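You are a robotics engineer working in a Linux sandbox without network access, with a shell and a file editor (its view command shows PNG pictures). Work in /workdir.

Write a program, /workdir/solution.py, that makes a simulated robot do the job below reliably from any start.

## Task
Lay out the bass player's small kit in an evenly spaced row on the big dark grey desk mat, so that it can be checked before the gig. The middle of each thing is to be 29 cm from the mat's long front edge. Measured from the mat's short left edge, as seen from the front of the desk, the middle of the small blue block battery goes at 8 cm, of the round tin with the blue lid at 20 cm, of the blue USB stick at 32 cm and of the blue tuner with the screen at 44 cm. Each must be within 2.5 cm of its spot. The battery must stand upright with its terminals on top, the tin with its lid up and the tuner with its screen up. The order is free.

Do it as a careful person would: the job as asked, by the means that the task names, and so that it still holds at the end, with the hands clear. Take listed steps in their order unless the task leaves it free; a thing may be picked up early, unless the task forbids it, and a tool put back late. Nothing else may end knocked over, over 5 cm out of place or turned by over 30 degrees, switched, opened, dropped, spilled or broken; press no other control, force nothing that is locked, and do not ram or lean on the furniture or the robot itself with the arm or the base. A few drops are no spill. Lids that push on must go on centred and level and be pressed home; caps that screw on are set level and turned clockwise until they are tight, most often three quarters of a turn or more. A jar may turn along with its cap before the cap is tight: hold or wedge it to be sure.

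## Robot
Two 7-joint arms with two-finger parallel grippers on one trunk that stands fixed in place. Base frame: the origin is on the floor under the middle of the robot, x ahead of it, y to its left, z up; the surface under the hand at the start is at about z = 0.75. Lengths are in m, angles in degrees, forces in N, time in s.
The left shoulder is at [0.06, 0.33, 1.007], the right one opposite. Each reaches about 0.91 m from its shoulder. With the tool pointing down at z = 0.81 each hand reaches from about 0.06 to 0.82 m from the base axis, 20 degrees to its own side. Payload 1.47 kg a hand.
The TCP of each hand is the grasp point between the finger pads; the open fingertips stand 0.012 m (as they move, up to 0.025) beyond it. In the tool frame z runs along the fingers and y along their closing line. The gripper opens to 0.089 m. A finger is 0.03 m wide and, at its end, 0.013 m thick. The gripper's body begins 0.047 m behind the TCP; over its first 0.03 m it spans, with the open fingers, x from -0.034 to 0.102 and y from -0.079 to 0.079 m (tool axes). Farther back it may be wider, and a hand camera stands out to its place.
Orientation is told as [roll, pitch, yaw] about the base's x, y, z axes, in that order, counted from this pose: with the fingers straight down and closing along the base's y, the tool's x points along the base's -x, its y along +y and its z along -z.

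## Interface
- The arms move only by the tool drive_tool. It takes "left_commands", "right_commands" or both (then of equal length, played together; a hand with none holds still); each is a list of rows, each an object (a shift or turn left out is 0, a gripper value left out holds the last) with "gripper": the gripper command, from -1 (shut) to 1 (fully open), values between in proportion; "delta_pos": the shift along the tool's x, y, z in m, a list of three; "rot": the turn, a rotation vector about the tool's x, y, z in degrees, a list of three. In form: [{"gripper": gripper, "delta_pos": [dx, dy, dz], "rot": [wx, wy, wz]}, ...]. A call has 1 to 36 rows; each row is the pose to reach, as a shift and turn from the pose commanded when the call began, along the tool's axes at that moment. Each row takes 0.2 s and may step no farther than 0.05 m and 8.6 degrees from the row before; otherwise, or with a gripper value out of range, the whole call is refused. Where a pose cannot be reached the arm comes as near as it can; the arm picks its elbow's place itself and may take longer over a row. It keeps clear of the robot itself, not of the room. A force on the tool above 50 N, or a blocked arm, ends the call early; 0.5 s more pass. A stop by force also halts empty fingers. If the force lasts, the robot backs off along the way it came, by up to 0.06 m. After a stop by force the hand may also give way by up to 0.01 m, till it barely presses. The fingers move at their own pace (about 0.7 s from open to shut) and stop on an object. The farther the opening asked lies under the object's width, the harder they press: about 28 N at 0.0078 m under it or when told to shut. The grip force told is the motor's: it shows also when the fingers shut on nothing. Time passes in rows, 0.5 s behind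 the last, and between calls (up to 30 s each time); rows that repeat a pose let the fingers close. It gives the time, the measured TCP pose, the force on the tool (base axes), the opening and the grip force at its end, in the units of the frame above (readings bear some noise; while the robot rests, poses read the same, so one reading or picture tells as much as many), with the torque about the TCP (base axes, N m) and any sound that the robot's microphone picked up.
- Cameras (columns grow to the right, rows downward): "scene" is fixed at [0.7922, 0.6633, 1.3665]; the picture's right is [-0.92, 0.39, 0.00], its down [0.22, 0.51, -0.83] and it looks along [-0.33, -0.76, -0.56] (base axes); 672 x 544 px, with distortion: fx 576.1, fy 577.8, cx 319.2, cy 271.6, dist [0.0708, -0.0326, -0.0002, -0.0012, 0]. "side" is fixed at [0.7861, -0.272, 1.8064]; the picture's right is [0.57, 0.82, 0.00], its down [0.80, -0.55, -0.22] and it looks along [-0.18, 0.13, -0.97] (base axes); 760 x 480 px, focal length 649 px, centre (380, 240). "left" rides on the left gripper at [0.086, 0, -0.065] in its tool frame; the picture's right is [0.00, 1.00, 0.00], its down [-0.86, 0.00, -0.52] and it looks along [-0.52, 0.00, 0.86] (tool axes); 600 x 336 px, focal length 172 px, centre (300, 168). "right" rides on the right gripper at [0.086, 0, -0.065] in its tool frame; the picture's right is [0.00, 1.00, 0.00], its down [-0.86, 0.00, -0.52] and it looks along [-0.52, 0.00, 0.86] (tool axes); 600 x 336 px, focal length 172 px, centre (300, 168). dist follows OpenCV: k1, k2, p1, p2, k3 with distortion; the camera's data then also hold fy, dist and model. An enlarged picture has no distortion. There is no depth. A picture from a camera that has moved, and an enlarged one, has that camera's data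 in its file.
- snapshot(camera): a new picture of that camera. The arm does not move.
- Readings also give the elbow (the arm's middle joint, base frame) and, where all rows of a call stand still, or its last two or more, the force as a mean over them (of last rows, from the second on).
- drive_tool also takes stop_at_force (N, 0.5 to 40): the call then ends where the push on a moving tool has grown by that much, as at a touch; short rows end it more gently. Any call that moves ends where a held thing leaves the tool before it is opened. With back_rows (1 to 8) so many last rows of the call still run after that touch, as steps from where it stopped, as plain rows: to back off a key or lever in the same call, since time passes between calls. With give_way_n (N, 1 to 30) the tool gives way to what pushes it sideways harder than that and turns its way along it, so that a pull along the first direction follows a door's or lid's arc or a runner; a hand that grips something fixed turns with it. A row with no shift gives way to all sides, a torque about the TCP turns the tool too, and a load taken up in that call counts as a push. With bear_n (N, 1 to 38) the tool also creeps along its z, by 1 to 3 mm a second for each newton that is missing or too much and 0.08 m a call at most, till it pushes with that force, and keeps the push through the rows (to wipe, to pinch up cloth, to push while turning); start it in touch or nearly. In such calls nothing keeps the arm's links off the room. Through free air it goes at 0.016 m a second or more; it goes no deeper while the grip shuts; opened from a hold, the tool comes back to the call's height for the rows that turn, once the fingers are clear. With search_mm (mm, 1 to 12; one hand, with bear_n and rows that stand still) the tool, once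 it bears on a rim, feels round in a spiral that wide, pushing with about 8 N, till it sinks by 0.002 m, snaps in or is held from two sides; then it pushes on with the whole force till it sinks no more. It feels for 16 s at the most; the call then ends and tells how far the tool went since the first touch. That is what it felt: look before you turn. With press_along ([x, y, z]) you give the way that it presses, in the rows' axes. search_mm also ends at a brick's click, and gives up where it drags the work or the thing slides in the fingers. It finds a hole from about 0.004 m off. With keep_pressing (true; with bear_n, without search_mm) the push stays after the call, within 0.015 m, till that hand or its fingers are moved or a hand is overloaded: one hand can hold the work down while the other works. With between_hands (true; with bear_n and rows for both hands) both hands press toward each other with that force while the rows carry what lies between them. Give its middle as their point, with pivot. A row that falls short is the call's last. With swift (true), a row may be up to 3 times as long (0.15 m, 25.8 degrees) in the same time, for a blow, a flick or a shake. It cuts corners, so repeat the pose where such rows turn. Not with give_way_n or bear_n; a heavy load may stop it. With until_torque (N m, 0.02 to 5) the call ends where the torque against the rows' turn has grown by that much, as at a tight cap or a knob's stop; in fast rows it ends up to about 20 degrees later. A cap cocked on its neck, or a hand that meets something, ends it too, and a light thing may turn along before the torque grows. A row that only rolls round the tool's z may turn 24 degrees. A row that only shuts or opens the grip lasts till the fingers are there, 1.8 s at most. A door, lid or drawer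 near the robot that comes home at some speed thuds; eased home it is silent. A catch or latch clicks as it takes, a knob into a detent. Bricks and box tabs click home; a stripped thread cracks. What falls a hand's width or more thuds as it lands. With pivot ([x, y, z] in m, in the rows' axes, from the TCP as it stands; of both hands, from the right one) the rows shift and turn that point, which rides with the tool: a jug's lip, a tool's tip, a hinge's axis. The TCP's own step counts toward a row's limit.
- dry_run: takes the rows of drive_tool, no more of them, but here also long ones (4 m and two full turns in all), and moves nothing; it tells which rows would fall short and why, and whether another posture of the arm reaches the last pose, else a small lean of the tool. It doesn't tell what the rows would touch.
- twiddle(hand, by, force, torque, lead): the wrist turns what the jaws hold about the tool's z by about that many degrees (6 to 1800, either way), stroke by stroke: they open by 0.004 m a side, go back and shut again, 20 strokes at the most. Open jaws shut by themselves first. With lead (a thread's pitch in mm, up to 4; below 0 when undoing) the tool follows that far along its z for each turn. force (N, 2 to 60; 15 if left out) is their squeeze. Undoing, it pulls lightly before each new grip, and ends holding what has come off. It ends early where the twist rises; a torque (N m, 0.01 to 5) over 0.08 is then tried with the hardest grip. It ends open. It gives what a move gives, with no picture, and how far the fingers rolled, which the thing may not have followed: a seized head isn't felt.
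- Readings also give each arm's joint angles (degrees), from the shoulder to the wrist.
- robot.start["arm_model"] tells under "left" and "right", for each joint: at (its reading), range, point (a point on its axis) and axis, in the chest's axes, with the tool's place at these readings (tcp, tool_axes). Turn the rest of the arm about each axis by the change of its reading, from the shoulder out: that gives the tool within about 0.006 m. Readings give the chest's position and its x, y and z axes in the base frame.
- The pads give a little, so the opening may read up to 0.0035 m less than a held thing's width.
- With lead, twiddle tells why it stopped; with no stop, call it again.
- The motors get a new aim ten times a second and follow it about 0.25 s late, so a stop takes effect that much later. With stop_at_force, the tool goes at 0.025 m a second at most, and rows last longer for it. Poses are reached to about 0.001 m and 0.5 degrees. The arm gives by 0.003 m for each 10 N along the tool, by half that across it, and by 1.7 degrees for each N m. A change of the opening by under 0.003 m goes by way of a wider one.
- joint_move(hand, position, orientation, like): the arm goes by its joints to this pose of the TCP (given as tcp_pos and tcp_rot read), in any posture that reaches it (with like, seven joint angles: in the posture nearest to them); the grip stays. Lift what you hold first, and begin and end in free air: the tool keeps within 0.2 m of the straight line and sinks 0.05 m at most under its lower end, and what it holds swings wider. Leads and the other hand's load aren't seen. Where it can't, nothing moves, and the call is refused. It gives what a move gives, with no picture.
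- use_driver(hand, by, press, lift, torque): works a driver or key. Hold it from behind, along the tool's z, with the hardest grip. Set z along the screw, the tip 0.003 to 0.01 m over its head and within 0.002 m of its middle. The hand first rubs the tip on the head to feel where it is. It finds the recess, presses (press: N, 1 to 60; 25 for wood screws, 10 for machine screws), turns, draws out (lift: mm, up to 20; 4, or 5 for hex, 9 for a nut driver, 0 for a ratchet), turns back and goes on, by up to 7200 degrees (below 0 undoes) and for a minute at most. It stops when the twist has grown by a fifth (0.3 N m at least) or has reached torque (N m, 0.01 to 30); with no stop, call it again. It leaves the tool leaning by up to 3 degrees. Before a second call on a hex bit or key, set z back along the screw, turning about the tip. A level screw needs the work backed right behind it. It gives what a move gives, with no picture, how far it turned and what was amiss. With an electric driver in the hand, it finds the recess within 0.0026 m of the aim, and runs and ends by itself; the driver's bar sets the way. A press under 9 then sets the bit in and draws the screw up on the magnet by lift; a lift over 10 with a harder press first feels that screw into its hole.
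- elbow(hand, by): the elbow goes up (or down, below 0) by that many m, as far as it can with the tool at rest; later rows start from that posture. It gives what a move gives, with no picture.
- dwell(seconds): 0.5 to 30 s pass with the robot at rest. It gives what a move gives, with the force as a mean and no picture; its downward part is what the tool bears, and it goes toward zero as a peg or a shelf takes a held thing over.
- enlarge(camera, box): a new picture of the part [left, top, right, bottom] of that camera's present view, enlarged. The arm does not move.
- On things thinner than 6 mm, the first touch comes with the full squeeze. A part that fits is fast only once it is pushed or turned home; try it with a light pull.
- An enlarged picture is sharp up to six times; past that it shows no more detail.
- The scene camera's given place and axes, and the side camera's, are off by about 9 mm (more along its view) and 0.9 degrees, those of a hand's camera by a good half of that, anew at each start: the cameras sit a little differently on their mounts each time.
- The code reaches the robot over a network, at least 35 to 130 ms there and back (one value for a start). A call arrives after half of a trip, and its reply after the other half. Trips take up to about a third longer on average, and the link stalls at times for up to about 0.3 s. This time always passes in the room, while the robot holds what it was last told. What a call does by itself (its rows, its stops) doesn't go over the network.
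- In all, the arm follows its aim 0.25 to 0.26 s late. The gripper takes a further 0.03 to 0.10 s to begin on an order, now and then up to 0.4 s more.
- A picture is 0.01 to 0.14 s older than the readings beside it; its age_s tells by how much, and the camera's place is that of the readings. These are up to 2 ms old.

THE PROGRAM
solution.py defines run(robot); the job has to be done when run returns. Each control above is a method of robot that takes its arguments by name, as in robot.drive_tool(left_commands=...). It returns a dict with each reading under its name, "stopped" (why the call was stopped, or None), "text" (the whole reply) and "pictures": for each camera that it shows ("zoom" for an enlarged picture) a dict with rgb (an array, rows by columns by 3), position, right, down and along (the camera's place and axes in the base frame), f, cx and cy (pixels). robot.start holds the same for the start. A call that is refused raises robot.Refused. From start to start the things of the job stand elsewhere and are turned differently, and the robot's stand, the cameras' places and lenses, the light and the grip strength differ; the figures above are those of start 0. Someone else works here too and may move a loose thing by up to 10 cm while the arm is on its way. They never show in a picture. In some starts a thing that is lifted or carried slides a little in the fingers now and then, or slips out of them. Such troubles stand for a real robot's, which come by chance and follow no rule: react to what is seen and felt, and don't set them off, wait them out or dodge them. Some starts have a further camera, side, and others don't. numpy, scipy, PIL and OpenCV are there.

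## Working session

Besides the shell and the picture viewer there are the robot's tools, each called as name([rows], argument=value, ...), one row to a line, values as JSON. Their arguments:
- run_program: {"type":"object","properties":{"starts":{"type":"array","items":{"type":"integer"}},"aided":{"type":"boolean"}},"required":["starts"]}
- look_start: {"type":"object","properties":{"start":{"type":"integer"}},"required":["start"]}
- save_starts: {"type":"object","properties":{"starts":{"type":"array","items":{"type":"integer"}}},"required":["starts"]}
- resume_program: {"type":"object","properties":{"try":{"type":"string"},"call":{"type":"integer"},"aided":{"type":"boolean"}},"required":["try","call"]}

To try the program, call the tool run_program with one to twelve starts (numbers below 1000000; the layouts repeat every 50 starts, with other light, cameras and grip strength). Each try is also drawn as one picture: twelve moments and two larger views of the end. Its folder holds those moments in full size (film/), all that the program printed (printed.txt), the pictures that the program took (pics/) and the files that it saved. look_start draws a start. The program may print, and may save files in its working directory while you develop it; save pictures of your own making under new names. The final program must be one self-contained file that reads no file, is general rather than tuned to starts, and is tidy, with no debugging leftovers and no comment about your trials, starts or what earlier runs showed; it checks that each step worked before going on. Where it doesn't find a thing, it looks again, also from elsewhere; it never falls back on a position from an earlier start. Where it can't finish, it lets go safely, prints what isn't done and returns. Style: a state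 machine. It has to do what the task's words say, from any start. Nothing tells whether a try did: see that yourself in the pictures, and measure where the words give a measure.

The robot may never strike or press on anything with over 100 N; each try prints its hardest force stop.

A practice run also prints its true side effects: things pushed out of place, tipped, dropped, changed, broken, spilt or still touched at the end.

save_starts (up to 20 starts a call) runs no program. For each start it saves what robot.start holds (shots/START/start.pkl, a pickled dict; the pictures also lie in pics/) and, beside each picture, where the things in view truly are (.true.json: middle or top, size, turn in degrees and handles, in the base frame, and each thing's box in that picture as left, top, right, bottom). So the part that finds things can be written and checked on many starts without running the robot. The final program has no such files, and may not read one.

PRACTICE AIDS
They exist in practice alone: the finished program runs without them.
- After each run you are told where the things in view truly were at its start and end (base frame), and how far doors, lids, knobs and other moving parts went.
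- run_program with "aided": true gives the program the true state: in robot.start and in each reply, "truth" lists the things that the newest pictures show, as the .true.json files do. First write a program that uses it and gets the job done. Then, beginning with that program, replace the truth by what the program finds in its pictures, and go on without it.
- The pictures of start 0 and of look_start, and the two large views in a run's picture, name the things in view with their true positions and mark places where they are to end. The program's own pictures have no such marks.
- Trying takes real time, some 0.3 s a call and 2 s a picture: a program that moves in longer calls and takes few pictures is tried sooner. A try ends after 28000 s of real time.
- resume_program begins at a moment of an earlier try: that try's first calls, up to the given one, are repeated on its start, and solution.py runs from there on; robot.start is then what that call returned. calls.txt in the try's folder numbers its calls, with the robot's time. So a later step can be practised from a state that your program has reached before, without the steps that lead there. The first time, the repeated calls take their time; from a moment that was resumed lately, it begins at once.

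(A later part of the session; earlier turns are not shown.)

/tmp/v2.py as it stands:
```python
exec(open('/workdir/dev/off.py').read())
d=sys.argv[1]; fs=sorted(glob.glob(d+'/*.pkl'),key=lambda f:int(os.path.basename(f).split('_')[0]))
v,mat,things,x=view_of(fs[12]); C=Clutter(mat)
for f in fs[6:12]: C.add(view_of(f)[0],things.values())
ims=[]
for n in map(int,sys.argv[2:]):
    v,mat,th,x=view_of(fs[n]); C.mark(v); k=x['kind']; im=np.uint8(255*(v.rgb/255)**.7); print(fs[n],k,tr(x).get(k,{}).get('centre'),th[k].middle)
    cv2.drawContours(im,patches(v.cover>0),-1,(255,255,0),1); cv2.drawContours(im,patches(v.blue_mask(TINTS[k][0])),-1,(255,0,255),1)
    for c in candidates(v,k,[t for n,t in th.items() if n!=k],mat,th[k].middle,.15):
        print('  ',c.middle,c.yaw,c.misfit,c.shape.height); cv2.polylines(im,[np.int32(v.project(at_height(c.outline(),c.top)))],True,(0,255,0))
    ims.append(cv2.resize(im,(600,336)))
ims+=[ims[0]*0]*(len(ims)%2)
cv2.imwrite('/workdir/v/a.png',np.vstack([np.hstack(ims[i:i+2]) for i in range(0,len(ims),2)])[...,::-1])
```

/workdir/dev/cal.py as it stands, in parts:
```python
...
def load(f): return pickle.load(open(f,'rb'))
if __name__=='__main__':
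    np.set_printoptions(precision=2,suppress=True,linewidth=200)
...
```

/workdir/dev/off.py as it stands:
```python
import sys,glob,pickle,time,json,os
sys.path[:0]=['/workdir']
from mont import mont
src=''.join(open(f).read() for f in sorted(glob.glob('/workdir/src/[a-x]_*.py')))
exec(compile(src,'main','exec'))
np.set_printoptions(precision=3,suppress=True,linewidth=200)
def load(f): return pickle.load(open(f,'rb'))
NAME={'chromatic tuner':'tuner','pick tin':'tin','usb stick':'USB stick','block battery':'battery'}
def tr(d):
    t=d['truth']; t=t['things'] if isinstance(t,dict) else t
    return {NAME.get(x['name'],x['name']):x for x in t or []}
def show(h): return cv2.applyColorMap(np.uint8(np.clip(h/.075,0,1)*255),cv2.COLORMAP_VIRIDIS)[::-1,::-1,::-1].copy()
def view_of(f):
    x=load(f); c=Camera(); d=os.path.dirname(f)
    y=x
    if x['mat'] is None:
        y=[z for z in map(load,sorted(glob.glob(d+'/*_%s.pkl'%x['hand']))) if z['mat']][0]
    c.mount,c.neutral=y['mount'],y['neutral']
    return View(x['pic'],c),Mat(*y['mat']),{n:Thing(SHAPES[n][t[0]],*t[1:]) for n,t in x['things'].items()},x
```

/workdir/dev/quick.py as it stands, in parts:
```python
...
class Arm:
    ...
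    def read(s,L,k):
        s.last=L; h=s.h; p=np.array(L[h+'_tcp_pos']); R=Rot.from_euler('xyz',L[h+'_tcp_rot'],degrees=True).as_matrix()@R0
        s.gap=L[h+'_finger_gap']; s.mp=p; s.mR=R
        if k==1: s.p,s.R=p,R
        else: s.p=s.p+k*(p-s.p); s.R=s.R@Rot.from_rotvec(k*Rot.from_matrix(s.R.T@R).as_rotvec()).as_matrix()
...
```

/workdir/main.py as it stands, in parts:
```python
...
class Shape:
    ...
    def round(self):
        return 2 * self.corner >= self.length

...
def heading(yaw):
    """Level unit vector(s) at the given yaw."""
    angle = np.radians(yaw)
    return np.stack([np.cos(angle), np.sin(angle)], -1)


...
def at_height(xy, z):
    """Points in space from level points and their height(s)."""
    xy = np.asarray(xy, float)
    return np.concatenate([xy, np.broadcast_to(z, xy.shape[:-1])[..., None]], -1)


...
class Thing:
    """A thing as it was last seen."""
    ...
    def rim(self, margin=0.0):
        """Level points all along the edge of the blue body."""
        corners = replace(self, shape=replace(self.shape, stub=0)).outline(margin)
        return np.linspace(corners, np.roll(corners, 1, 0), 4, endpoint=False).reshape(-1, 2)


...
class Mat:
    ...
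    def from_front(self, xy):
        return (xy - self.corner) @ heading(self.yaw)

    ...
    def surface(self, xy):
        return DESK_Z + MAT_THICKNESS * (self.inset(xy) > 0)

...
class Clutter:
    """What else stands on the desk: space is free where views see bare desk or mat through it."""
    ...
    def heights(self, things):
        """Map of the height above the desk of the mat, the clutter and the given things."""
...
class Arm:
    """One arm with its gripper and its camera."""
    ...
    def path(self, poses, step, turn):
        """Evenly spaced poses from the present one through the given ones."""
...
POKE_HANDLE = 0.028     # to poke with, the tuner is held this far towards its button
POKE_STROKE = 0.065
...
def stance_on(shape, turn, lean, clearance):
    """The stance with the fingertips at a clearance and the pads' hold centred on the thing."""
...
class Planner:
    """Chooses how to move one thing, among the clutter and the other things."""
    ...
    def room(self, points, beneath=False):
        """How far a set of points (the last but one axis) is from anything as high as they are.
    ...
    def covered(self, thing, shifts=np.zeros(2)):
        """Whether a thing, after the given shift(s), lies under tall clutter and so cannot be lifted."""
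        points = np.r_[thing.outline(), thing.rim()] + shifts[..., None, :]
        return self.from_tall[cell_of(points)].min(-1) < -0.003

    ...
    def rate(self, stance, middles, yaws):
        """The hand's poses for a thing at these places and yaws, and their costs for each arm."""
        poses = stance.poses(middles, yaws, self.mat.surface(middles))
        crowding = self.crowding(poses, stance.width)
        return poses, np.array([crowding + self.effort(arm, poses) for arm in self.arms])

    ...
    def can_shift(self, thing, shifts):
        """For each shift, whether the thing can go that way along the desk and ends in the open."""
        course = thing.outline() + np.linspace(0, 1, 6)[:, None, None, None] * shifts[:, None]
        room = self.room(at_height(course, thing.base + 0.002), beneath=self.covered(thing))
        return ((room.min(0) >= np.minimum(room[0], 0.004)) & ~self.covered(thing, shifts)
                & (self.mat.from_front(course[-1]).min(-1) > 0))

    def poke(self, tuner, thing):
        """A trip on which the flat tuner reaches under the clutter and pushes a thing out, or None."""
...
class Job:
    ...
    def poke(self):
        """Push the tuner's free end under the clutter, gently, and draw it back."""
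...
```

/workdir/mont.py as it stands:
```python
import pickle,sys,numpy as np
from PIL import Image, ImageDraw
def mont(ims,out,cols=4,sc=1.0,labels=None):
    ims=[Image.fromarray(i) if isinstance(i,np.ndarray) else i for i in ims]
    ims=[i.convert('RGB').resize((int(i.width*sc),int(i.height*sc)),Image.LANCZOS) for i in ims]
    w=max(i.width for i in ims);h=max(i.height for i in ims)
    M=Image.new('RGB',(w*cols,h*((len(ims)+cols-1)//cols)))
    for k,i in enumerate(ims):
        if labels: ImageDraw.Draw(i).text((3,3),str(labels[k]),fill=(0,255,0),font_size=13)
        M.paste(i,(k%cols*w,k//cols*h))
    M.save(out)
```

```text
truly, at the start (base frame, m): block battery middle [0.642, 0.246, 0.774], turned 107.0 degrees; desk mat top [0.61, -0.25, 0.755], turned -90.0 degrees; pick tin middle [0.6, 0.32, 0.76], turned -90.0 degrees; usb stick middle [0.63, 0.1, 0.754], turned -90.0 degrees; chromatic tuner middle [0.506, 0.333, 0.758], turned -90.0 degrees; a tuning key middle [0.419, 0.151, 0.773], turned to -0.0 degrees (shut 0.0, open 540.0); d tuning key middle [0.506, 0.162, 0.773], turned to 0.0 degrees (shut 0.0, open 540.0); e tuning key middle [0.408, 0.099, 0.773], turned to -0.0 degrees (shut 0.0, open 540.0); g tuning key middle [0.519, 0.107, 0.773], turned to 0.0 degrees (shut 0.0, open 540.0); tuner power button middle [0.492, 0.299, 0.77], slid to -0.0 (shut 0.0, open 0.002); a string middle [0.451, -0.391, 0.81], slid to -0.0 (shut 0.0, open 0.002); e string middle [0.436, -0.392, 0.81], slid to -0.0 (shut 0.0, open 0.002); d string middle [0.465, -0.39, 0.81], slid to 0.0 (shut 0.0, open 0.002); g string middle [0.479, -0.389, 0.81], slid to 0.0 (shut 0.0, open 0.002); pick tin lid middle [0.6, 0.32, 0.769], turned -90.0 degrees; system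 key middle [0.719, -0.159, 0.782], slid to -0.0 (shut 0.0, open 0.004)
truly, at the end (base frame, m): block battery middle [0.622, -0.05, 0.779], turned -1.0 degrees; desk mat top [0.61, -0.25, 0.755], turned -90.0 degrees; pick tin middle [0.621, -0.169, 0.765], turned -90.0 degrees; usb stick middle [0.619, -0.29, 0.759], turned 179.0 degrees; chromatic tuner middle [0.618, -0.409, 0.763], turned -136.0 degrees; neck pickup knob middle [0.558, -0.722, 0.805], turned to 300.0 degrees (shut 0.0, open 300.0); bass guitar middle [0.458, -0.349, 0.783], turned -91.0 degrees; guitar pick middle [0.565, -0.762, 0.798], turned 90.0 degrees; bridge pickup knob middle [0.578, -0.798, 0.805], turned to 300.0 degrees (shut 0.0, open 300.0); pick middle [0.601, 0.685, 0.751], turned 112.0 degrees; tone knob middle [0.553, -0.825, 0.805], turned to 300.0 degrees (shut 0.0, open 300.0); guitar pick middle [0.367, -0.746, 0.798], turned -160.0 degrees; primary mouse button middle [0.667, -0.711, 0.777], slid to -0.0 (shut 0.0, open 0.001); pick middle [0.635, 0.708, 0.751], turned 9.0 degrees; g string middle [0.479, -0.389, 0.81], slid to 0.0 (shut 0.0, open 0.002); secondary mouse button middle [0.69, -0.722, 0.777], slid to -0.0 (shut 0.0, open 0.001)
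truly, parts that move: a tuning key turns from 0 (shut) to 540 (open) degrees: -0 at the start, -0 to -0 on the way, -0 at the end; d tuning key turns from 0 (shut) to 540 (open) degrees: 0 at the start, 0 to 0 on the way, 0 at the end; e tuning key turns from 0 (shut) to 540 (open) degrees: -0 at the start, -0 to -0 on the way, -0 at the end; g tuning key turns from 0 (shut) to 540 (open) degrees: 0 at the start, 0 to 0 on the way, 0 at the end; tuner power button slides from 0 (shut) to 2 (open) mm: -0 at the start, -0 to -0 on the way, -0 at the end; a string slides from 0 (shut) to 2 (open) mm: -0 at the start, -0 to -0 on the way, -0 at the end; e string slides from 0 (shut) to 2 (open) mm: -0 at the start, -0 to -0 on the way, -0 at the end; d string slides from 0 (shut) to 2 (open) mm: 0 at the start, 0 to 0 on the way, 0 at the end
The tuner is 43.7 cm from the mat's left edge and 28.7 cm from its front edge.
The USB stick is 31.8 cm from the mat's left edge and 28.5 cm from its front edge.
The tin is 19.8 cm from the mat's left edge and 28.4 cm from its front edge.
The battery is 7.9 cm from the mat's left edge and 28.3 cm from its front edge.

start 120: the program ran to its end; ended at 352 s after 189 calls; force stops 0; side effects: none; picture: runs/026_start120/film.png
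truly, at the start (base frame, m): block battery middle [0.698, 0.238, 0.774], turned -4.0 degrees; desk mat top [0.66, -0.25, 0.755], turned -90.0 degrees; pick tin middle [0.65, 0.32, 0.76], turned -90.0 degrees; usb stick middle [0.68, 0.1, 0.754], turned -90.0 degrees; chromatic tuner middle [0.519, 0.32, 0.758], turned -90.0 degrees; e string middle [0.486, -0.392, 0.81], slid to -0.0 (shut 0.0, open 0.002); a string middle [0.501, -0.391, 0.81], slid to -0.0 (shut 0.0, open 0.002); d string middle [0.515, -0.39, 0.81], slid to 0.0 (shut 0.0, open 0.002); e tuning key middle [0.458, 0.099, 0.773], turned to -0.0 degrees (shut 0.0, open 540.0); g string middle [0.529, -0.389, 0.81], slid to 0.0 (shut 0.0, open 0.002); g tuning key middle [0.569, 0.107, 0.773], turned to 0.0 degrees (shut 0.0, open 540.0); a tuning key middle [0.469, 0.151, 0.773], turned to -0.0 degrees (shut 0.0, open 540.0); d tuning key middle [0.556, 0.162, 0.773], turned to 0.0 degrees (shut 0.0, open 540.0); ribbed desk mat middle [0.622, -0.371, 0.752], turned -91.0 degrees; control key middle [0.769, -0.135, 0.782], slid to -0.0 (shut 0.0, open 0.004); system key middle [0.769, -0.159, 0.782], slid to -0.0 (shut 0.0, open 0.004)
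truly, at the end (base frame, m): block battery middle [0.67, -0.049, 0.779], turned -1.0 degrees; desk mat top [0.66, -0.25, 0.755], turned -90.0 degrees; pick tin middle [0.668, -0.167, 0.765], turned -107.0 degrees; usb stick middle [0.669, -0.288, 0.759], turned 179.0 degrees; chromatic tuner middle [0.667, -0.408, 0.763], turned 179.0 degrees; bass guitar middle [0.509, -0.349, 0.783], turned -91.0 degrees; neck pickup knob middle [0.608, -0.722, 0.805], turned to 300.0 degrees (shut 0.0, open 300.0); guitar pick middle [0.417, -0.746, 0.798], turned -160.0 degrees; guitar pick middle [0.615, -0.762, 0.798], turned 90.0 degrees; bridge pickup knob middle [0.628, -0.798, 0.805], turned to 300.0 degrees (shut 0.0, open 300.0); tone knob middle [0.603, -0.825, 0.805], turned to 300.0 degrees (shut 0.0, open 300.0); pick middle [0.651, 0.686, 0.751], turned 112.0 degrees; a string middle [0.501, -0.391, 0.81], slid to -0.0 (shut 0.0, open 0.002); d string middle [0.515, -0.39, 0.81], slid to 0.0 (shut 0.0, open 0.002); e string middle [0.486, -0.392, 0.81], slid to -0.0 (shut 0.0, open 0.002); g string middle [0.529, -0.389, 0.81], slid to 0.0 (shut 0.0, open 0.002)
truly, parts that move: e string slides from 0 (shut) to 2 (open) mm: -0 at the start, -0 to -0 on the way, -0 at the end; a string slides from 0 (shut) to 2 (open) mm: -0 at the start, -0 to -0 on the way, -0 at the end; d string slides from 0 (shut) to 2 (open) mm: 0 at the start, 0 to 0 on the way, 0 at the end; e tuning key turns from 0 (shut) to 540 (open) degrees: -0 at the start, -0 to -0 on the way, -0 at the end; g string slides from 0 (shut) to 2 (open) mm: 0 at the start, 0 to 0 on the way, 0 at the end; g tuning key turns from 0 (shut) to 540 (open) degrees: 0 at the start, 0 to 0 on the way, 0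 at the end; a tuning key turns from 0 (shut) to 540 (open) degrees: -0 at the start, -0 to -0 on the way, -0 at the end; d tuning key turns from 0 (shut) to 540 (open) degrees: 0 at the start, 0 to 0 on the way, 0 at the end
CARRY: stopped in row 22 (right hand): the held thing left the tool; the commanded pose is now the measured one
CARRY: the tuner has slipped
The tuner is 43.6 cm from the mat's left edge and 28.6 cm from its front edge.
The USB stick is 31.7 cm from the mat's left edge and 28.6 cm from its front edge.
The tin is 19.6 cm from the mat's left edge and 28.3 cm from its front edge.
The battery is 7.7 cm from the mat's left edge and 28.2 cm from its front edge.

start 124: the program ran to its end; ended at 311 s after 170 calls; force stops 0; side effects: none; picture: runs/026_start124/film.png
truly, at the start (base frame, m): block battery middle [0.63, 0.25, 0.774], turned -90.0 degrees; desk mat top [0.61, -0.2, 0.755], turned -90.0 degrees; pick tin middle [0.6, 0.37, 0.76], turned -90.0 degrees; usb stick middle [0.63, 0.15, 0.754], turned -90.0 degrees; chromatic tuner middle [0.489, 0.368, 0.758], turned -90.0 degrees; a string middle [0.451, -0.341, 0.81], slid to -0.0 (shut 0.0, open 0.002); e string middle [0.436, -0.342, 0.81], slid to -0.0 (shut 0.0, open 0.002); d string middle [0.465, -0.34, 0.81], slid to 0.0 (shut 0.0, open 0.002); g string middle [0.479, -0.339, 0.81], slid to 0.0 (shut 0.0, open 0.002); a tuning key middle [0.419, 0.201, 0.773], turned to -0.0 degrees (shut 0.0, open 540.0); ribbed desk mat middle [0.572, -0.322, 0.752], turned -91.0 degrees; e tuning key middle [0.408, 0.149, 0.773], turned to -0.0 degrees (shut 0.0, open 540.0); d tuning key middle [0.506, 0.212, 0.773], turned to 0.0 degrees (shut 0.0, open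 540.0); tuner power button middle [0.475, 0.334, 0.77], slid to -0.0 (shut 0.0, open 0.002); g tuning key middle [0.519, 0.157, 0.773], turned to 0.0 degrees (shut 0.0, open 540.0); alt key middle [0.719, -0.133, 0.782], slid to -0.0 (shut 0.0, open 0.004)
truly, at the end (base frame, m): block battery middle [0.62, 0.001, 0.779], turned 179.0 degrees; desk mat top [0.61, -0.2, 0.755], turned -90.0 degrees; pick tin middle [0.62, -0.12, 0.765], turned -121.0 degrees; usb stick middle [0.62, -0.24, 0.759], turned 179.0 degrees; chromatic tuner middle [0.617, -0.36, 0.763], turned 179.0 degrees; neck pickup knob middle [0.558, -0.672, 0.805], turned to 300.0 degrees (shut 0.0, open 300.0); guitar pick middle [0.565, -0.712, 0.798], turned 90.0 degrees; bridge pickup knob middle [0.578, -0.748, 0.805], turned to 300.0 degrees (shut 0.0, open 300.0); bass guitar middle [0.458, -0.299, 0.783], turned -91.0 degrees; tone knob middle [0.553, -0.775, 0.805], turned to 300.0 degrees (shut 0.0, open 300.0); guitar pick middle [0.367, -0.696, 0.798], turned -160.0 degrees; primary mouse button middle [0.667, -0.661, 0.777], slid to -0.0 (shut 0.0, open 0.001); scroll wheel middle [0.68, -0.664, 0.777], turned to 0.0 degrees (shut 0.0, open 360.0); computer mouse middle [0.666, -0.692, 0.774], turned 64.0 degrees; secondary mouse button middle [0.69, -0.672, 0.777], slid to -0.0 (shut 0.0, open 0.001); coiled headphone cord middle [0.716, -0.694, 0.762]
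truly, parts that move: a string slides from 0 (shut) to 2 (open) mm: -0 at the start, -0 to -0 on the way, -0 at the end; e string slides from 0 (shut) to 2 (open) mm: -0 at the start, -0 to -0 on the way, -0 at the end; d string slides from 0 (shut) to 2 (open) mm: 0 at the start, 0 to 0 on the way, 0 at the end; g string slides from 0 (shut) to 2 (open) mm: 0 at the start, 0 to 0 on the way, 0 at the end; a tuning key turns from 0 (shut) to 540 (open) degrees: -0 at the start, -0 to -0 on the way, -0 at the end; e tuning key turns from 0 (shut) to 540 (open) degrees: -0 at the start, -0 to -0 on the way, -0 at the end; d tuning key turns from 0 (shut) to 540 (open) degrees: 0 at the start, 0 to 0 on the way, 0 at the end; tuner power button slides from 0 (shut) to 2 (open) mm: -0 at the start, -0 to -0 on the way, -0 at the end
CARRY: the tuner has slipped
CARRY: the tuner has slipped
The tuner is 43.8 cm from the mat's left edge and 28.7 cm from its front edge.
The USB stick is 31.8 cm from the mat's left edge and 28.7 cm from its front edge.
The tin is 19.8 cm from the mat's left edge and 28.5 cm from its front edge.
The battery is 7.8 cm from the mat's left edge and 28.2 cm from its front edge.

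start 128: the program ran to its end; ended at 300 s after 165 calls; force stops 0; side effects: none; picture: runs/026_start128/film.png
truly, at the start (base frame, m): block battery middle [0.685, 0.301, 0.774], turned -27.0 degrees; desk mat top [0.66, -0.2, 0.755], turned -90.0 degrees; pick tin middle [0.65, 0.37, 0.76], turned -90.0 degrees; usb stick middle [0.68, 0.15, 0.754], turned -90.0 degrees; chromatic tuner middle [0.555, 0.383, 0.758], turned -90.0 degrees; e string middle [0.486, -0.342, 0.81], slid to -0.0 (shut 0.0, open 0.002); a string middle [0.501, -0.341, 0.81], slid to -0.0 (shut 0.0, open 0.002); d string middle [0.515, -0.34, 0.81], slid to 0.0 (shut 0.0, open 0.002); g string middle [0.529, -0.339, 0.81], slid to 0.0 (shut 0.0, open 0.002); ribbed desk mat middle [0.622, -0.322, 0.752], turned -91.0 degrees; e tuning key middle [0.458, 0.149, 0.773], turned to -0.0 degrees (shut 0.0, open 540.0); space bar middle [0.769, -0.204, 0.782], slid to -0.0 (shut 0.0, open 0.004); alt key middle [0.769, -0.133, 0.782], slid to -0.0 (shut 0.0, open 0.004); system key middle [0.769, -0.109, 0.782], slid to -0.0 (shut 0.0, open 0.004); control key middle [0.769, -0.085, 0.782], slid to -0.0 (shut 0.0, open 0.004); second alt key middle [0.769, -0.275, 0.782], slid to -0.0 (shut 0.0, open 0.004)
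truly, at the end (base frame, m): block battery middle [0.669, 0.002, 0.779], turned -1.0 degrees; desk mat top [0.66, -0.2, 0.755], turned -90.0 degrees; pick tin middle [0.671, -0.119, 0.765], turned -81.0 degrees; usb stick middle [0.665, -0.238, 0.759], turned 179.0 degrees; chromatic tuner middle [0.666, -0.358, 0.763], turned 179.0 degrees; neck pickup knob middle [0.608, -0.672, 0.805], turned to 300.0 degrees (shut 0.0, open 300.0); bass guitar middle [0.508, -0.299, 0.783], turned -91.0 degrees; guitar pick middle [0.417, -0.696, 0.798], turned -160.0 degrees; guitar pick middle [0.615, -0.712, 0.798], turned 90.0 degrees; bridge pickup knob middle [0.628, -0.748, 0.805], turned to 300.0 degrees (shut 0.0, open 300.0); tone knob middle [0.603, -0.775, 0.805], turned to 300.0 degrees (shut 0.0, open 300.0); primary mouse button middle [0.717, -0.661, 0.777], slid to -0.0 (shut 0.0, open 0.001); pick middle [0.651, 0.735, 0.751], turned 112.0 degrees; scroll wheel middle [0.73, -0.664, 0.777], turned to 0.0 degrees (shut 0.0, open 360.0); computer mouse middle [0.716, -0.692, 0.774], turned 64.0 degrees; a string middle [0.501, -0.341, 0.81], slid to -0.0 (shut 0.0, open 0.002)
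truly, parts that move: e string slides from 0 (shut) to 2 (open) mm: -0 at the start, -0 to -0 on the way, -0 at the end; a string slides from 0 (shut) to 2 (open) mm: -0 at the start, -0 to -0 on the way, -0 at the end; d string slides from 0 (shut) to 2 (open) mm: 0 at the start, 0 to 0 on the way, 0 at the end; g string slides from 0 (shut) to 2 (open) mm: 0 at the start, 0 to 0 on the way, 0 at the end; e tuning key turns from 0 (shut) to 540 (open) degrees: -0 at the start, -0 to -0 on the way, -0 at the end; space bar slides from 0 (shut) to 4 (open) mm: -0 at the start, -0 to -0 on the way, -0 at the end; alt key slides from 0 (shut) to 4 (open) mm: -0 at the start, -0 to -0 on the way, -0 at the end; system key slides from 0 (shut) to 4 (open) mm: -0 at the start, -0 to -0 on the way, -0 at the end
The tuner is 43.6 cm from the mat's left edge and 28.5 cm from its front edge.
The USB stick is 31.5 cm from the mat's left edge and 28.2 cm from its front edge.
The tin is 19.8 cm from the mat's left edge and 28.6 cm from its front edge.
The battery is 7.6 cm from the mat's left edge and 28.2 cm from its front edge.

start 131: the program ran to its end; ended at 298 s after 163 calls; force stops 0; side effects: none; picture: runs/026_start131/film.png
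truly, at the start (base frame, m): block battery middle [0.624, 0.301, 0.774], turned 146.0 degrees; desk mat top [0.61, -0.2, 0.755], turned -90.0 degrees; pick tin middle [0.6, 0.37, 0.76], turned -90.0 degrees; usb stick middle [0.63, 0.15, 0.754], turned -90.0 degrees; chromatic tuner middle [0.503, 0.357, 0.758], turned -90.0 degrees; tuner power button middle [0.489, 0.323, 0.77], slid to -0.0 (shut 0.0, open 0.002); d tuning key middle [0.506, 0.212, 0.773], turned to 0.0 degrees (shut 0.0, open 540.0); e string middle [0.436, -0.342, 0.81], slid to -0.0 (shut 0.0, open 0.002); a string middle [0.451, -0.341, 0.81], slid to -0.0 (shut 0.0, open 0.002); d string middle [0.465, -0.34, 0.81], slid to 0.0 (shut 0.0, open 0.002); g string middle [0.479, -0.339, 0.81], slid to 0.0 (shut 0.0, open 0.002); a tuning key middle [0.419, 0.201, 0.773], turned to -0.0 degrees (shut 0.0, open 540.0); pick tin lid middle [0.6, 0.37, 0.769], turned -90.0 degrees; g tuning key middle [0.519, 0.157, 0.773], turned to 0.0 degrees (shut 0.0, open 540.0); e tuning key middle [0.408, 0.149, 0.773], turned to -0.0 degrees (shut 0.0, open 540.0); ribbed desk mat middle [0.572, -0.322, 0.752], turned -91.0 degrees
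truly, at the end (base frame, m): block battery middle [0.619, 0.002, 0.779], turned 179.0 degrees; desk mat top [0.61, -0.2, 0.755], turned -90.0 degrees; pick tin middle [0.618, -0.119, 0.765], turned -77.0 degrees; usb stick middle [0.617, -0.239, 0.759], turned 179.0 degrees; chromatic tuner middle [0.616, -0.358, 0.763], turned 179.0 degrees; neck pickup knob middle [0.558, -0.672, 0.805], turned to 300.0 degrees (shut 0.0, open 300.0); guitar pick middle [0.565, -0.712, 0.798], turned 90.0 degrees; bridge pickup knob middle [0.578, -0.748, 0.805], turned to 300.0 degrees (shut 0.0, open 300.0); bass guitar middle [0.458, -0.299, 0.783], turned -91.0 degrees; tone knob middle [0.553, -0.775, 0.805], turned to 300.0 degrees (shut 0.0, open 300.0); guitar pick middle [0.367, -0.696, 0.798], turned -160.0 degrees; primary mouse button middle [0.667, -0.661, 0.777], slid to -0.0 (shut 0.0, open 0.001); scroll wheel middle [0.68, -0.664, 0.777], turned to 0.0 degrees (shut 0.0, open 360.0); secondary mouse button middle [0.69, -0.672, 0.777], slid to -0.0 (shut 0.0, open 0.001); computer mouse middle [0.666, -0.692, 0.774], turned 64.0 degrees; pick middle [0.601, 0.735, 0.751], turned 112.0 degrees
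truly, parts that move: tuner power button slides from 0 (shut) to 2 (open) mm: -0 at the start, -0 to -0 on the way, -0 at the end; d tuning key turns from 0 (shut) to 540 (open) degrees: 0 at the start, 0 to 0 on the way, 0 at the end; e string slides from 0 (shut) to 2 (open) mm: -0 at the start, -0 to -0 on the way, -0 at the end; a string slides from 0 (shut) to 2 (open) mm: -0 at the start, -0 to -0 on the way, -0 at the end; d string slides from 0 (shut) to 2 (open) mm: 0 at the start, 0 to 0 on the way, 0 at the end; g string slides from 0 (shut) to 2 (open) mm: 0 at the start, 0 to 0 on the way, 0 at the end; a tuning key turns from 0 (shut) to 540 (open) degrees: -0 at the start, -0 to -0 on the way, -0 at the end; g tuning key turns from 0 (shut) to 540 (open) degrees: 0 at the start, 0 to 0 on the way, 0 at the end
The tuner is 43.6 cm from the mat's left edge and 28.6 cm from its front edge.
The USB stick is 31.7 cm from the mat's left edge and 28.4 cm from its front edge.
The tin is 19.8 cm from the mat's left edge and 28.3 cm from its front edge.
The battery is 7.7 cm from the mat's left edge and 28.1 cm from its front edge.

start 183: the program ran to its end; ended at 305 s after 172 calls; force stops 0; side effects: none; picture: runs/026_start183/film.png
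truly, at the start (base frame, m): block battery middle [0.73, 0.2, 0.774], turned -90.0 degrees; desk mat top [0.71, -0.25, 0.755], turned -90.0 degrees; pick tin middle [0.7, 0.32, 0.76], turned -90.0 degrees; usb stick middle [0.73, 0.1, 0.754], turned -90.0 degrees; chromatic tuner middle [0.56, 0.3, 0.758], turned -90.0 degrees; e string middle [0.536, -0.392, 0.81], slid to -0.0 (shut 0.0, open 0.002); e tuning key middle [0.508, 0.099, 0.773], turned to -0.0 degrees (shut 0.0, open 540.0); a string middle [0.551, -0.391, 0.81], slid to -0.0 (shut 0.0, open 0.002); d string middle [0.565, -0.39, 0.81], slid to 0.0 (shut 0.0, open 0.002); g string middle [0.579, -0.389, 0.81], slid to 0.0 (shut 0.0, open 0.002); a tuning key middle [0.519, 0.151, 0.773], turned to -0.0 degrees (shut 0.0, open 540.0); g tuning key middle [0.619, 0.107, 0.773], turned to 0.0 degrees (shut 0.0, open 540.0); d tuning key middle [0.606, 0.162, 0.773], turned to 0.0 degrees (shut 0.0, open 540.0); ribbed desk mat middle [0.672, -0.372, 0.752], turned -91.0 degrees; control key middle [0.819, -0.135, 0.782], slid to -0.0 (shut 0.0, open 0.004); system key middle [0.819, -0.159, 0.782], slid to -0.0 (shut 0.0, open 0.004)
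truly, at the end (base frame, m): block battery middle [0.722, -0.049, 0.779], turned -121.0 degrees; desk mat top [0.71, -0.25, 0.755], turned -90.0 degrees; pick tin middle [0.721, -0.168, 0.765], turned -136.0 degrees; usb stick middle [0.721, -0.288, 0.759], turned 179.0 degrees; chromatic tuner middle [0.716, -0.408, 0.763], turned -1.0 degrees; bass guitar middle [0.558, -0.349, 0.783], turned -91.0 degrees; guitar pick middle [0.467, -0.746, 0.798], turned -160.0 degrees; neck pickup knob middle [0.658, -0.722, 0.805], turned to 300.0 degrees (shut 0.0, open 300.0); guitar pick middle [0.665, -0.762, 0.798], turned 90.0 degrees; e string middle [0.536, -0.392, 0.81], slid to -0.0 (shut 0.0, open 0.002); a string middle [0.551, -0.391, 0.81], slid to -0.0 (shut 0.0, open 0.002); d string middle [0.565, -0.39, 0.81], slid to 0.0 (shut 0.0, open 0.002); g string middle [0.579, -0.389, 0.81], slid to 0.0 (shut 0.0, open 0.002); bridge pickup knob middle [0.678, -0.798, 0.805], turned to 300.0 degrees (shut 0.0, open 300.0); tone knob middle [0.653, -0.825, 0.805], turned to 300.0 degrees (shut 0.0, open 300.0); pick middle [0.701, 0.685, 0.751], turned 112.0 degrees
truly, parts that move: e string slides from 0 (shut) to 2 (open) mm: -0 at the start, -0 to -0 on the way, -0 at the end; e tuning key turns from 0 (shut) to 540 (open) degrees: -0 at the start, -0 to -0 on the way, -0 at the end; a string slides from 0 (shut) to 2 (open) mm: -0 at the start, -0 to -0 on the way, -0 at the end; d string slides from 0 (shut) to 2 (open) mm: 0 at the start, 0 to 0 on the way, 0 at the end; g string slides from 0 (shut) to 2 (open) mm: 0 at the start, 0 to 0 on the way, 0 at the end; a tuning key turns from 0 (shut) to 540 (open) degrees: -0 at the start, -0 to -0 on the way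, -0 at the end; g tuning key turns from 0 (shut) to 540 (open) degrees: 0 at the start, 0 to 0 on the way, 0 at the end; d tuning key turns from 0 (shut) to 540 (open) degrees: 0 at the start, 0 to 0 on the way, 0 at the end
The tuner is 43.6 cm from the mat's left edge and 28.4 cm from its front edge.
The USB stick is 31.6 cm from the mat's left edge and 28.7 cm from its front edge.
The tin is 19.6 cm from the mat's left edge and 28.5 cm from its front edge.
The battery is 7.8 cm from the mat's left edge and 28.3 cm from its front edge.
```

```bash
cd /workdir; python /tmp/sum.py runs/026_start114 | cut -c1-130 | head -24; grep "est USB\|^SEARCH\|^LOOK USB\|plan USB\|POKE" runs/026_start114/log.txt | cut -c1-140 | head -24; grep -n -A8 "^SEARCH" runs/026_start114/log.txt | grep pic | head -8
```

```text
== runs/026_start114
  mat Mat(corner=array([0.38992684, 0.03386954]), yaw=np.float64(-1.1619981
      est tuner [0.5474 0.3368] -89 h 0.017 misfit 0.72 True err [1.4 0.8] 1 tilt 0
  tuner l (0.546,0.334) y269 l10 -> (0.631,-0.041) y208 l10 s0.5 
  tuner r (0.632,-0.041) y208 l0 -> (0.667,-0.409) y178 l0 s0.0 
  tin l (0.649,0.320) y180 l20 -> (0.669,-0.168) y148 l20 s0.0 
  battery l (0.692,0.231) y193 l10 -> (0.670,-0.049) y178 l10 s0.2 
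  USB stick l (0.698,0.141) y180 l0 -> (0.679,0.136) y180 l0 s3.2 SLIDE
  USB stick l (0.680,0.129) y90 l0 -> (0.608,-0.016) y148 l0 s0.3 
    SEARCH USB stick right
      est USB stick [ 0.522  -0.0028] 109 h 0.009 misfit 0.05 True err [1.  4.2] 141 tilt 0
      est USB stick [ 0.522  -0.0028] 109 h 0.009 misfit 0.05 True err [1.  4.2] 141 tilt 0
    SEARCH USB stick right
      est USB stick [0.5223 0.0001] 101 h 0.009 misfit 0.05 True err [1.3 7.1] 133 tilt 0
      est USB stick [0.5223 0.0001] 101 h 0.009 misfit 0.05 True err [1.3 7.1] 133 tilt 0
    SEARCH USB stick right
      est USB stick [ 0.5213 -0.016 ] 68 h 0.009 misfit 0.04 True err [ 0.3 -9. ] 100 tilt 0
      est USB stick [ 0.5213 -0.016 ] 68 h 0.009 misfit 0.04 True err [ 0.3 -9. ] 100 tilt 0
    SEARCH USB stick right
      est USB stick [ 0.5213 -0.0088] -39 h 0.009 misfit 0.05 True err [ 0.3 -1.8] -7 tilt 0
      est USB stick [ 0.5213 -0.0088] -39 h 0.009 misfit 0.05 True err [ 0.3 -1.8] -7 tilt 0
    SEARCH USB stick left
      est USB stick [ 0.5227 -0.014 ] 48 h 0.009 misfit 0.06 True err [ 1.7 -7. ] 80 tilt 0
      est USB stick [ 0.5227 -0.014 ] 48 h 0.009 misfit 0.06 True err [ 1.7 -7. ] 80 tilt 0
  est USB stick [0.6989 0.1334] -89 h 0.009 misfit 0.51 True err [ 0.9 -1.6] 1 tilt 0
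  plan USB stick left [  0.699   0.14    0.784 180.      0.   ] [  0.668   0.122   0.784 180.      0.   ] strain 3.2 [0. 0.] SLIDE cpu 2.0
LOOK USB stick left
  est USB stick [0.6983 0.1344] -90 h 0.009 misfit 0.18 True err [ 0.3 -0.6] 0 tilt 0
  plan USB stick left [  0.698   0.141   0.784 180.      0.   ] [  0.679   0.136   0.784 180.      0.   ] strain 3.2 [0. 0.] SLIDE cpu 2.0
LOOK USB stick left
  est USB stick [0.6797 0.1294] -90 h 0.009 misfit 0.19 True err [-0.3 -0.6] 0 tilt 0
  plan USB stick left [  0.68    0.129   0.777 450.3     0.   ] [  0.608  -0.016   0.782 148.838   0.   ] strain 0.3 [0.038 0.04 ]  cpu 0.8
LOOK USB stick left
  est USB stick [ 0.6078 -0.0161] -31 h 0.009 misfit 0.15 True err [-0.2 -0.1] 0 tilt 0
  plan USB stick right [  0.608  -0.016   0.782 509.093   0.   ] [  0.669  -0.289   0.782 178.838   0.   ] strain 0.1 [0.04 0.04]  cpu 0.6
LOOK USB stick right
  est USB stick [ 0.6073 -0.0155] -31 h 0.009 misfit 0.17 True err [-0.7  0.5] 0 tilt 0
  plan USB stick right [  0.607  -0.015   0.782 509.161   0.   ] [  0.669  -0.289   0.782 178.838   0.   ] strain 0.1 [0.04 0.04]  cpu 0.8
LOOK USB stick right
  est USB stick [ 0.5205 -0.0084] -29 h 0.009 misfit 0.06 True err [-0.5 -1.4] 3 tilt 0
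LOOK USB stick right
  est USB stick [ 0.5205 -0.0084] -29 h 0.009 misfit 0.06 True err [-0.5 -1.4] 3 tilt 0
SEARCH USB stick right
  est USB stick [ 0.522  -0.0028] 109 h 0.009 misfit 0.05 True err [1.  4.2] 141 tilt 0
LOOK USB stick right
  est USB stick [ 0.522  -0.0028] 109 h 0.009 misfit 0.05 True err [1.  4.2] 141 tilt 0
SEARCH USB stick right
  est USB stick [0.5223 0.0001] 101 h 0.009 misfit 0.05 True err [1.3 7.1] 133 tilt 0
234-   pic 46
236-   pic 47
238-   pic 48
240-   pic 49
250-   pic 52
252-   pic 53
254-   pic 54
256-   pic 55
```

```bash
cd /workdir; grep "plan\|^LOOK\|pic" runs/026_start114/log.txt | sed -n '/pic 40/,/pic 56/p' | cut -c1-150; python /tmp/v2.py runs/026_start114 42 43 44 45 49 55; grep -n "enlarge\|snapshot" runs/026_start114/calls.txt | sed -n '41,46p'
```

```text
   pic 40
  plan USB stick right [  0.607  -0.015   0.782 509.161   0.   ] [  0.669  -0.289   0.782 178.838   0.   ] strain 0.1 [0.04 0.04]  cpu 0.8
   pic 41
LOOK USB stick right
   pic 42
   pic 43
LOOK USB stick right
   pic 44
   pic 45
   pic 46
   pic 47
   pic 48
   pic 49
LOOK USB stick right
   pic 50
   pic 51
   pic 52
   pic 53
   pic 54
   pic 55
LOOK USB stick right
   pic 56
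runs/026_start114/42_look_right.pkl USB stick [0.521, -0.007, 0.759] [ 0.607 -0.015]
runs/026_start114/43_look_right.pkl USB stick [0.521, -0.007, 0.759] [ 0.519 -0.007]
runs/026_start114/44_look_right.pkl USB stick [0.521, -0.007, 0.759] [ 0.52  -0.008]
runs/026_start114/45_look_right.pkl USB stick [0.521, -0.007, 0.759] [ 0.52  -0.008]
runs/026_start114/49_search_right.pkl USB stick [0.521, -0.007, 0.759] [ 0.52  -0.008]
runs/026_start114/55_search_right.pkl USB stick [0.521, -0.007, 0.759] [ 0.522 -0.003]
138:138 256.2 s enlarge
142:142 261.9 s enlarge
145:145 264.6 s snapshot
146:146 265.6 s enlarge
148:148 272.7 s snapshot
149:149 273.1 s enlarge
```

View /workdir/v/a.png

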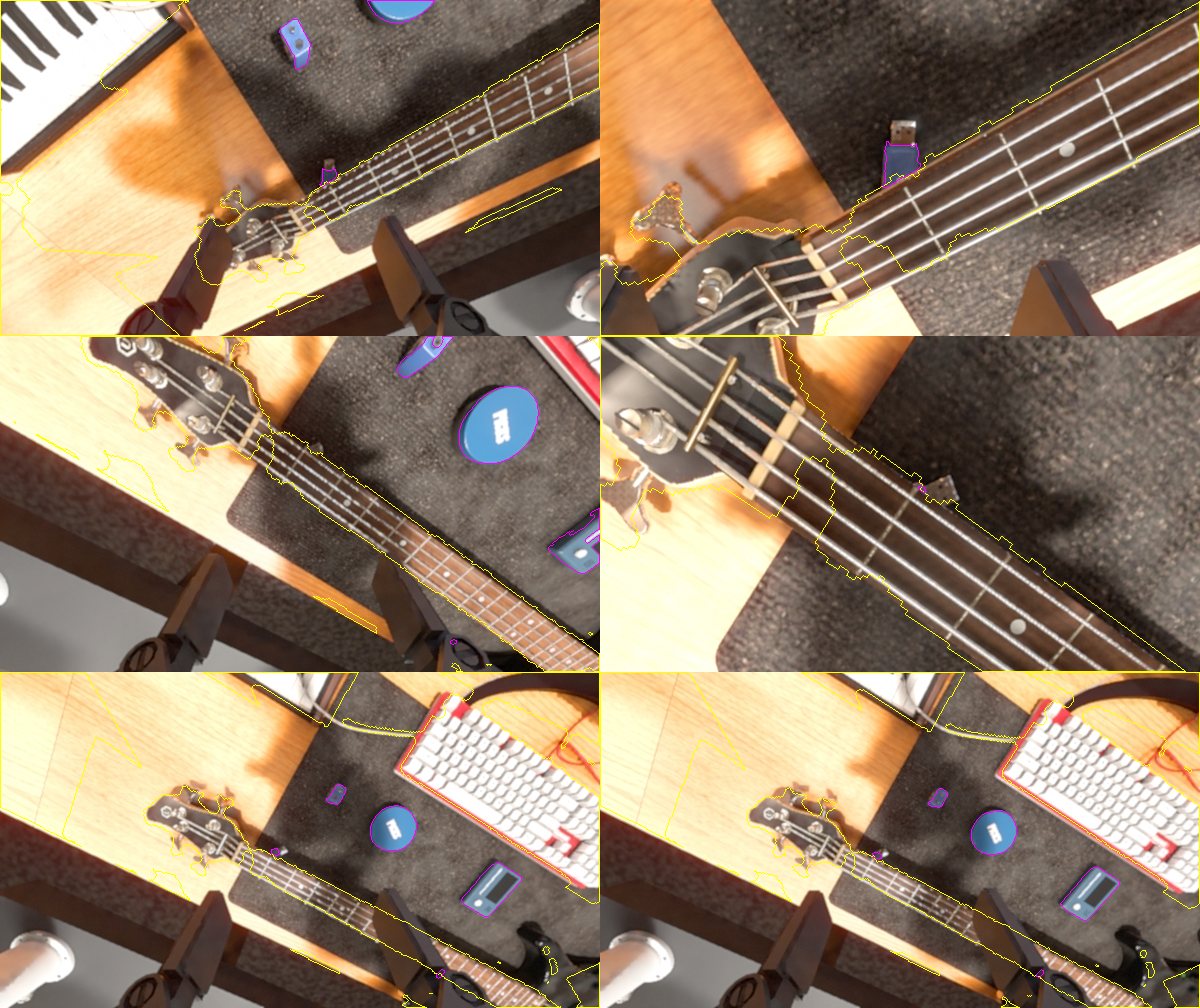

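```bash
cd /workdir; cat > /tmp/pk.py <<'EOF'
exec(open('/workdir/dev/off.py').read())
def setup(d,n):
    fs=sorted(glob.glob(d+'/*.pkl'),key=lambda f:int(os.path.basename(f).split('_')[0]))
    v,mat,th,x=view_of(fs[n]); C=Clutter(mat); s,f=pickle.load(open(d+'/clutter.pk','rb')); C.seen,C.free=s.astype('f4'),f.astype('f4')
    class R: start={f'{h}_{k}':v for h in('left','right') for k,v in dict(tcp_rot=[0,0,0],tcp_pos=np.array([.5,0,1]),finger_gap=.08,grip_force=0).items()}|{f'{h}_joint angles':[0]*7 for h in('left','right')}
    return mat,C,th,[Arm(R,'left'),Arm(R,'right')]
if __name__=='__main__':
    mat,C,th,arms=setup('runs/026_start114',44); thing,tuner=th['USB stick'],th['tuner']; print(thing)
    H=C.heights([th['tin'],th['battery']]); P=Planner(arms,mat,H,[],np.zeros(2)); print(P.poke(tuner,thing))
    im=show(C.heights(th.values())); cv2.imwrite('/workdir/v/b.png',cv2.resize(im[110:330,200:460],None,fx=3,fy=3,interpolation=0)[...,::-1])
    self=P; yaws=np.arange(0,360,15); ways=heading(yaws+180); behind=((thing.body-thing.rim())@ways.T).max(0)
    for push in (.04,.05,.06,.07):
        stance=stance_on(tuner.shape,0,0,.003); stance=replace(stance,ahead=stance.ahead+POKE_HANDLE)
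        far=thing.body+(push-behind[:,None]-tuner.shape.length/2)*ways; near=far-POKE_STROKE*ways; base=np.maximum(mat.surface(near),thing.base)
        outlines=np.array([Thing(tuner.shape,*p).rim() for p in zip(near,yaws,base)])
        course=at_height(outlines+np.linspace(0,POKE_STROKE,4)[:,None,None,None]*ways[:,None],base[:,None]+.002)
        for i in (0,1,2,22,23,10,11,12,13,14):
            print(push,yaws[i],'r0 %.3f'%P.room(course[0])[i],'rb %.3f'%P.room(course,beneath=True).min(0)[i],mat.surface(near)[i]==thing.base,'ff %.3f'%mat.from_front(near)[i],'shift',P.can_shift(thing,push*ways)[i],'cov',P.covered(thing,push*ways)[i],P.rate(stance,near,yaws)[1][:,i].round(1),P.rate(stance,far,yaws)[1][:,i].round(1))
EOF
python /tmp/pk.py
```

```text
Thing(shape=Shape(kind='USB stick', length=0.045, width=0.018, height=0.009, corner=0.004, stub=0.013, toppled=False, button=None), body=array([ 0.515, -0.005]), yaw=np.float64(-29.13541554684798), base=0.755, misfit=0.0, face_up=True)
None
0.04 0 r0 0.006 rb 0.006 True ff 0.223 shift False cov True [inf inf] [inf inf]
0.04 15 r0 0.003 rb 0.003 True ff 0.217 shift False cov True [1.1 inf] [inf inf]
0.04 30 r0 -0.002 rb 0.008 False ff 0.205 shift False cov True [inf inf] [inf inf]
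0.04 330 r0 0.002 rb 0.002 True ff 0.211 shift False cov True [inf 2.9] [inf inf]
0.04 345 r0 0.002 rb 0.002 True ff 0.220 shift False cov True [inf  1.] [inf 2.3]
0.04 150 r0 -0.008 rb -0.004 False ff 0.041 shift False cov True [inf inf] [inf inf]
0.04 165 r0 -0.003 rb -0.003 True ff 0.031 shift False cov True [10.4 10.5] [inf inf]
0.04 180 r0 0.003 rb 0.003 True ff 0.029 shift False cov True [0.1 0.1] [3.9 3.9]
0.04 195 r0 -0.004 rb 0.004 True ff 0.034 shift False cov True [0.2 0.2] [inf inf]
0.04 210 r0 -0.020 rb -0.006 True ff 0.047 shift False cov True [0.3 0.2] [inf inf]
0.05 0 r0 0.010 rb 0.010 True ff 0.213 shift False cov True [inf inf] [inf inf]
0.05 15 r0 0.006 rb 0.011 True ff 0.207 shift False cov True [1.4 inf] [inf inf]
0.05 30 r0 -0.007 rb 0.006 False ff 0.196 shift False cov True [inf inf] [inf inf]
0.05 330 r0 -0.004 rb 0.010 True ff 0.202 shift False cov True [inf 0.8] [inf inf]
0.05 345 r0 0.008 rb 0.010 True ff 0.211 shift False cov True [inf 0.9] [inf inf]
0.05 150 r0 -0.009 rb -0.006 False ff 0.049 shift True cov False [inf inf] [inf inf]
0.05 165 r0 -0.004 rb 0.004 True ff 0.041 shift True cov False [1.  1.1] [inf inf]
0.05 180 r0 -0.004 rb 0.002 True ff 0.039 shift True cov False [0.1 0.1] [inf inf]
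0.05 195 r0 -0.012 rb -0.002 True ff 0.044 shift True cov False [0.1 0. ] [inf inf]
0.05 210 r0 -0.026 rb -0.004 True ff 0.055 shift True cov False [0.9 0.8] [inf inf]
0.06 0 r0 0.006 rb 0.014 True ff 0.203 shift False cov False [inf inf] [inf inf]
0.06 15 r0 -0.002 rb -0.002 True ff 0.198 shift True cov False [1.8 inf] [inf inf]
0.06 30 r0 -0.008 rb 0.003 False ff 0.187 shift False cov True [inf inf] [inf inf]
0.06 330 r0 -0.014 rb 0.004 True ff 0.193 shift False cov True [inf 0.4] [inf inf]
0.06 345 r0 -0.004 rb -0.002 True ff 0.201 shift False cov True [inf 0.8] [inf inf]
0.06 150 r0 -0.014 rb 0.002 False ff 0.058 shift True cov False [inf inf] [inf inf]
0.06 165 r0 -0.012 rb -0.002 True ff 0.050 shift True cov False [2.3 2.4] [inf inf]
0.06 180 r0 -0.014 rb 0.012 True ff 0.049 shift True cov False [0.2 0.2] [inf inf]
0.06 195 r0 -0.019 rb -0.002 True ff 0.053 shift True cov False [0.2 0.1] [inf inf]
0.06 210 r0 -0.030 rb -0.004 True ff 0.064 shift True cov False [5.7 5.6] [inf inf]
0.07 0 r0 -0.006 rb 0.003 True ff 0.193 shift False cov False [inf inf] [inf inf]
0.07 15 r0 -0.008 rb 0.002 True ff 0.188 shift False cov False [2.4 inf] [inf inf]
0.07 30 r0 -0.012 rb 0.007 True ff 0.179 shift True cov False [inf inf] [inf inf]
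0.07 330 r0 -0.022 rb -0.004 True ff 0.184 shift False cov False [inf 0.6] [inf inf]
0.07 345 r0 -0.012 rb -0.003 True ff 0.191 shift False cov False [inf 0.8] [inf inf]
0.07 150 r0 -0.021 rb -0.003 True ff 0.067 shift True cov False [inf inf] [inf inf]
0.07 165 r0 -0.022 rb 0.003 True ff 0.060 shift True cov False [1.3 1.3] [inf inf]
0.07 180 r0 -0.024 rb 0.004 True ff 0.059 shift True cov False [0.1 0.1] [inf inf]
0.07 195 r0 -0.029 rb 0.002 True ff 0.063 shift True cov False [0.5 0.5] [inf inf]
0.07 210 r0 -0.030 rb -0.004 True ff 0.072 shift False cov False [inf inf] [inf inf]
```

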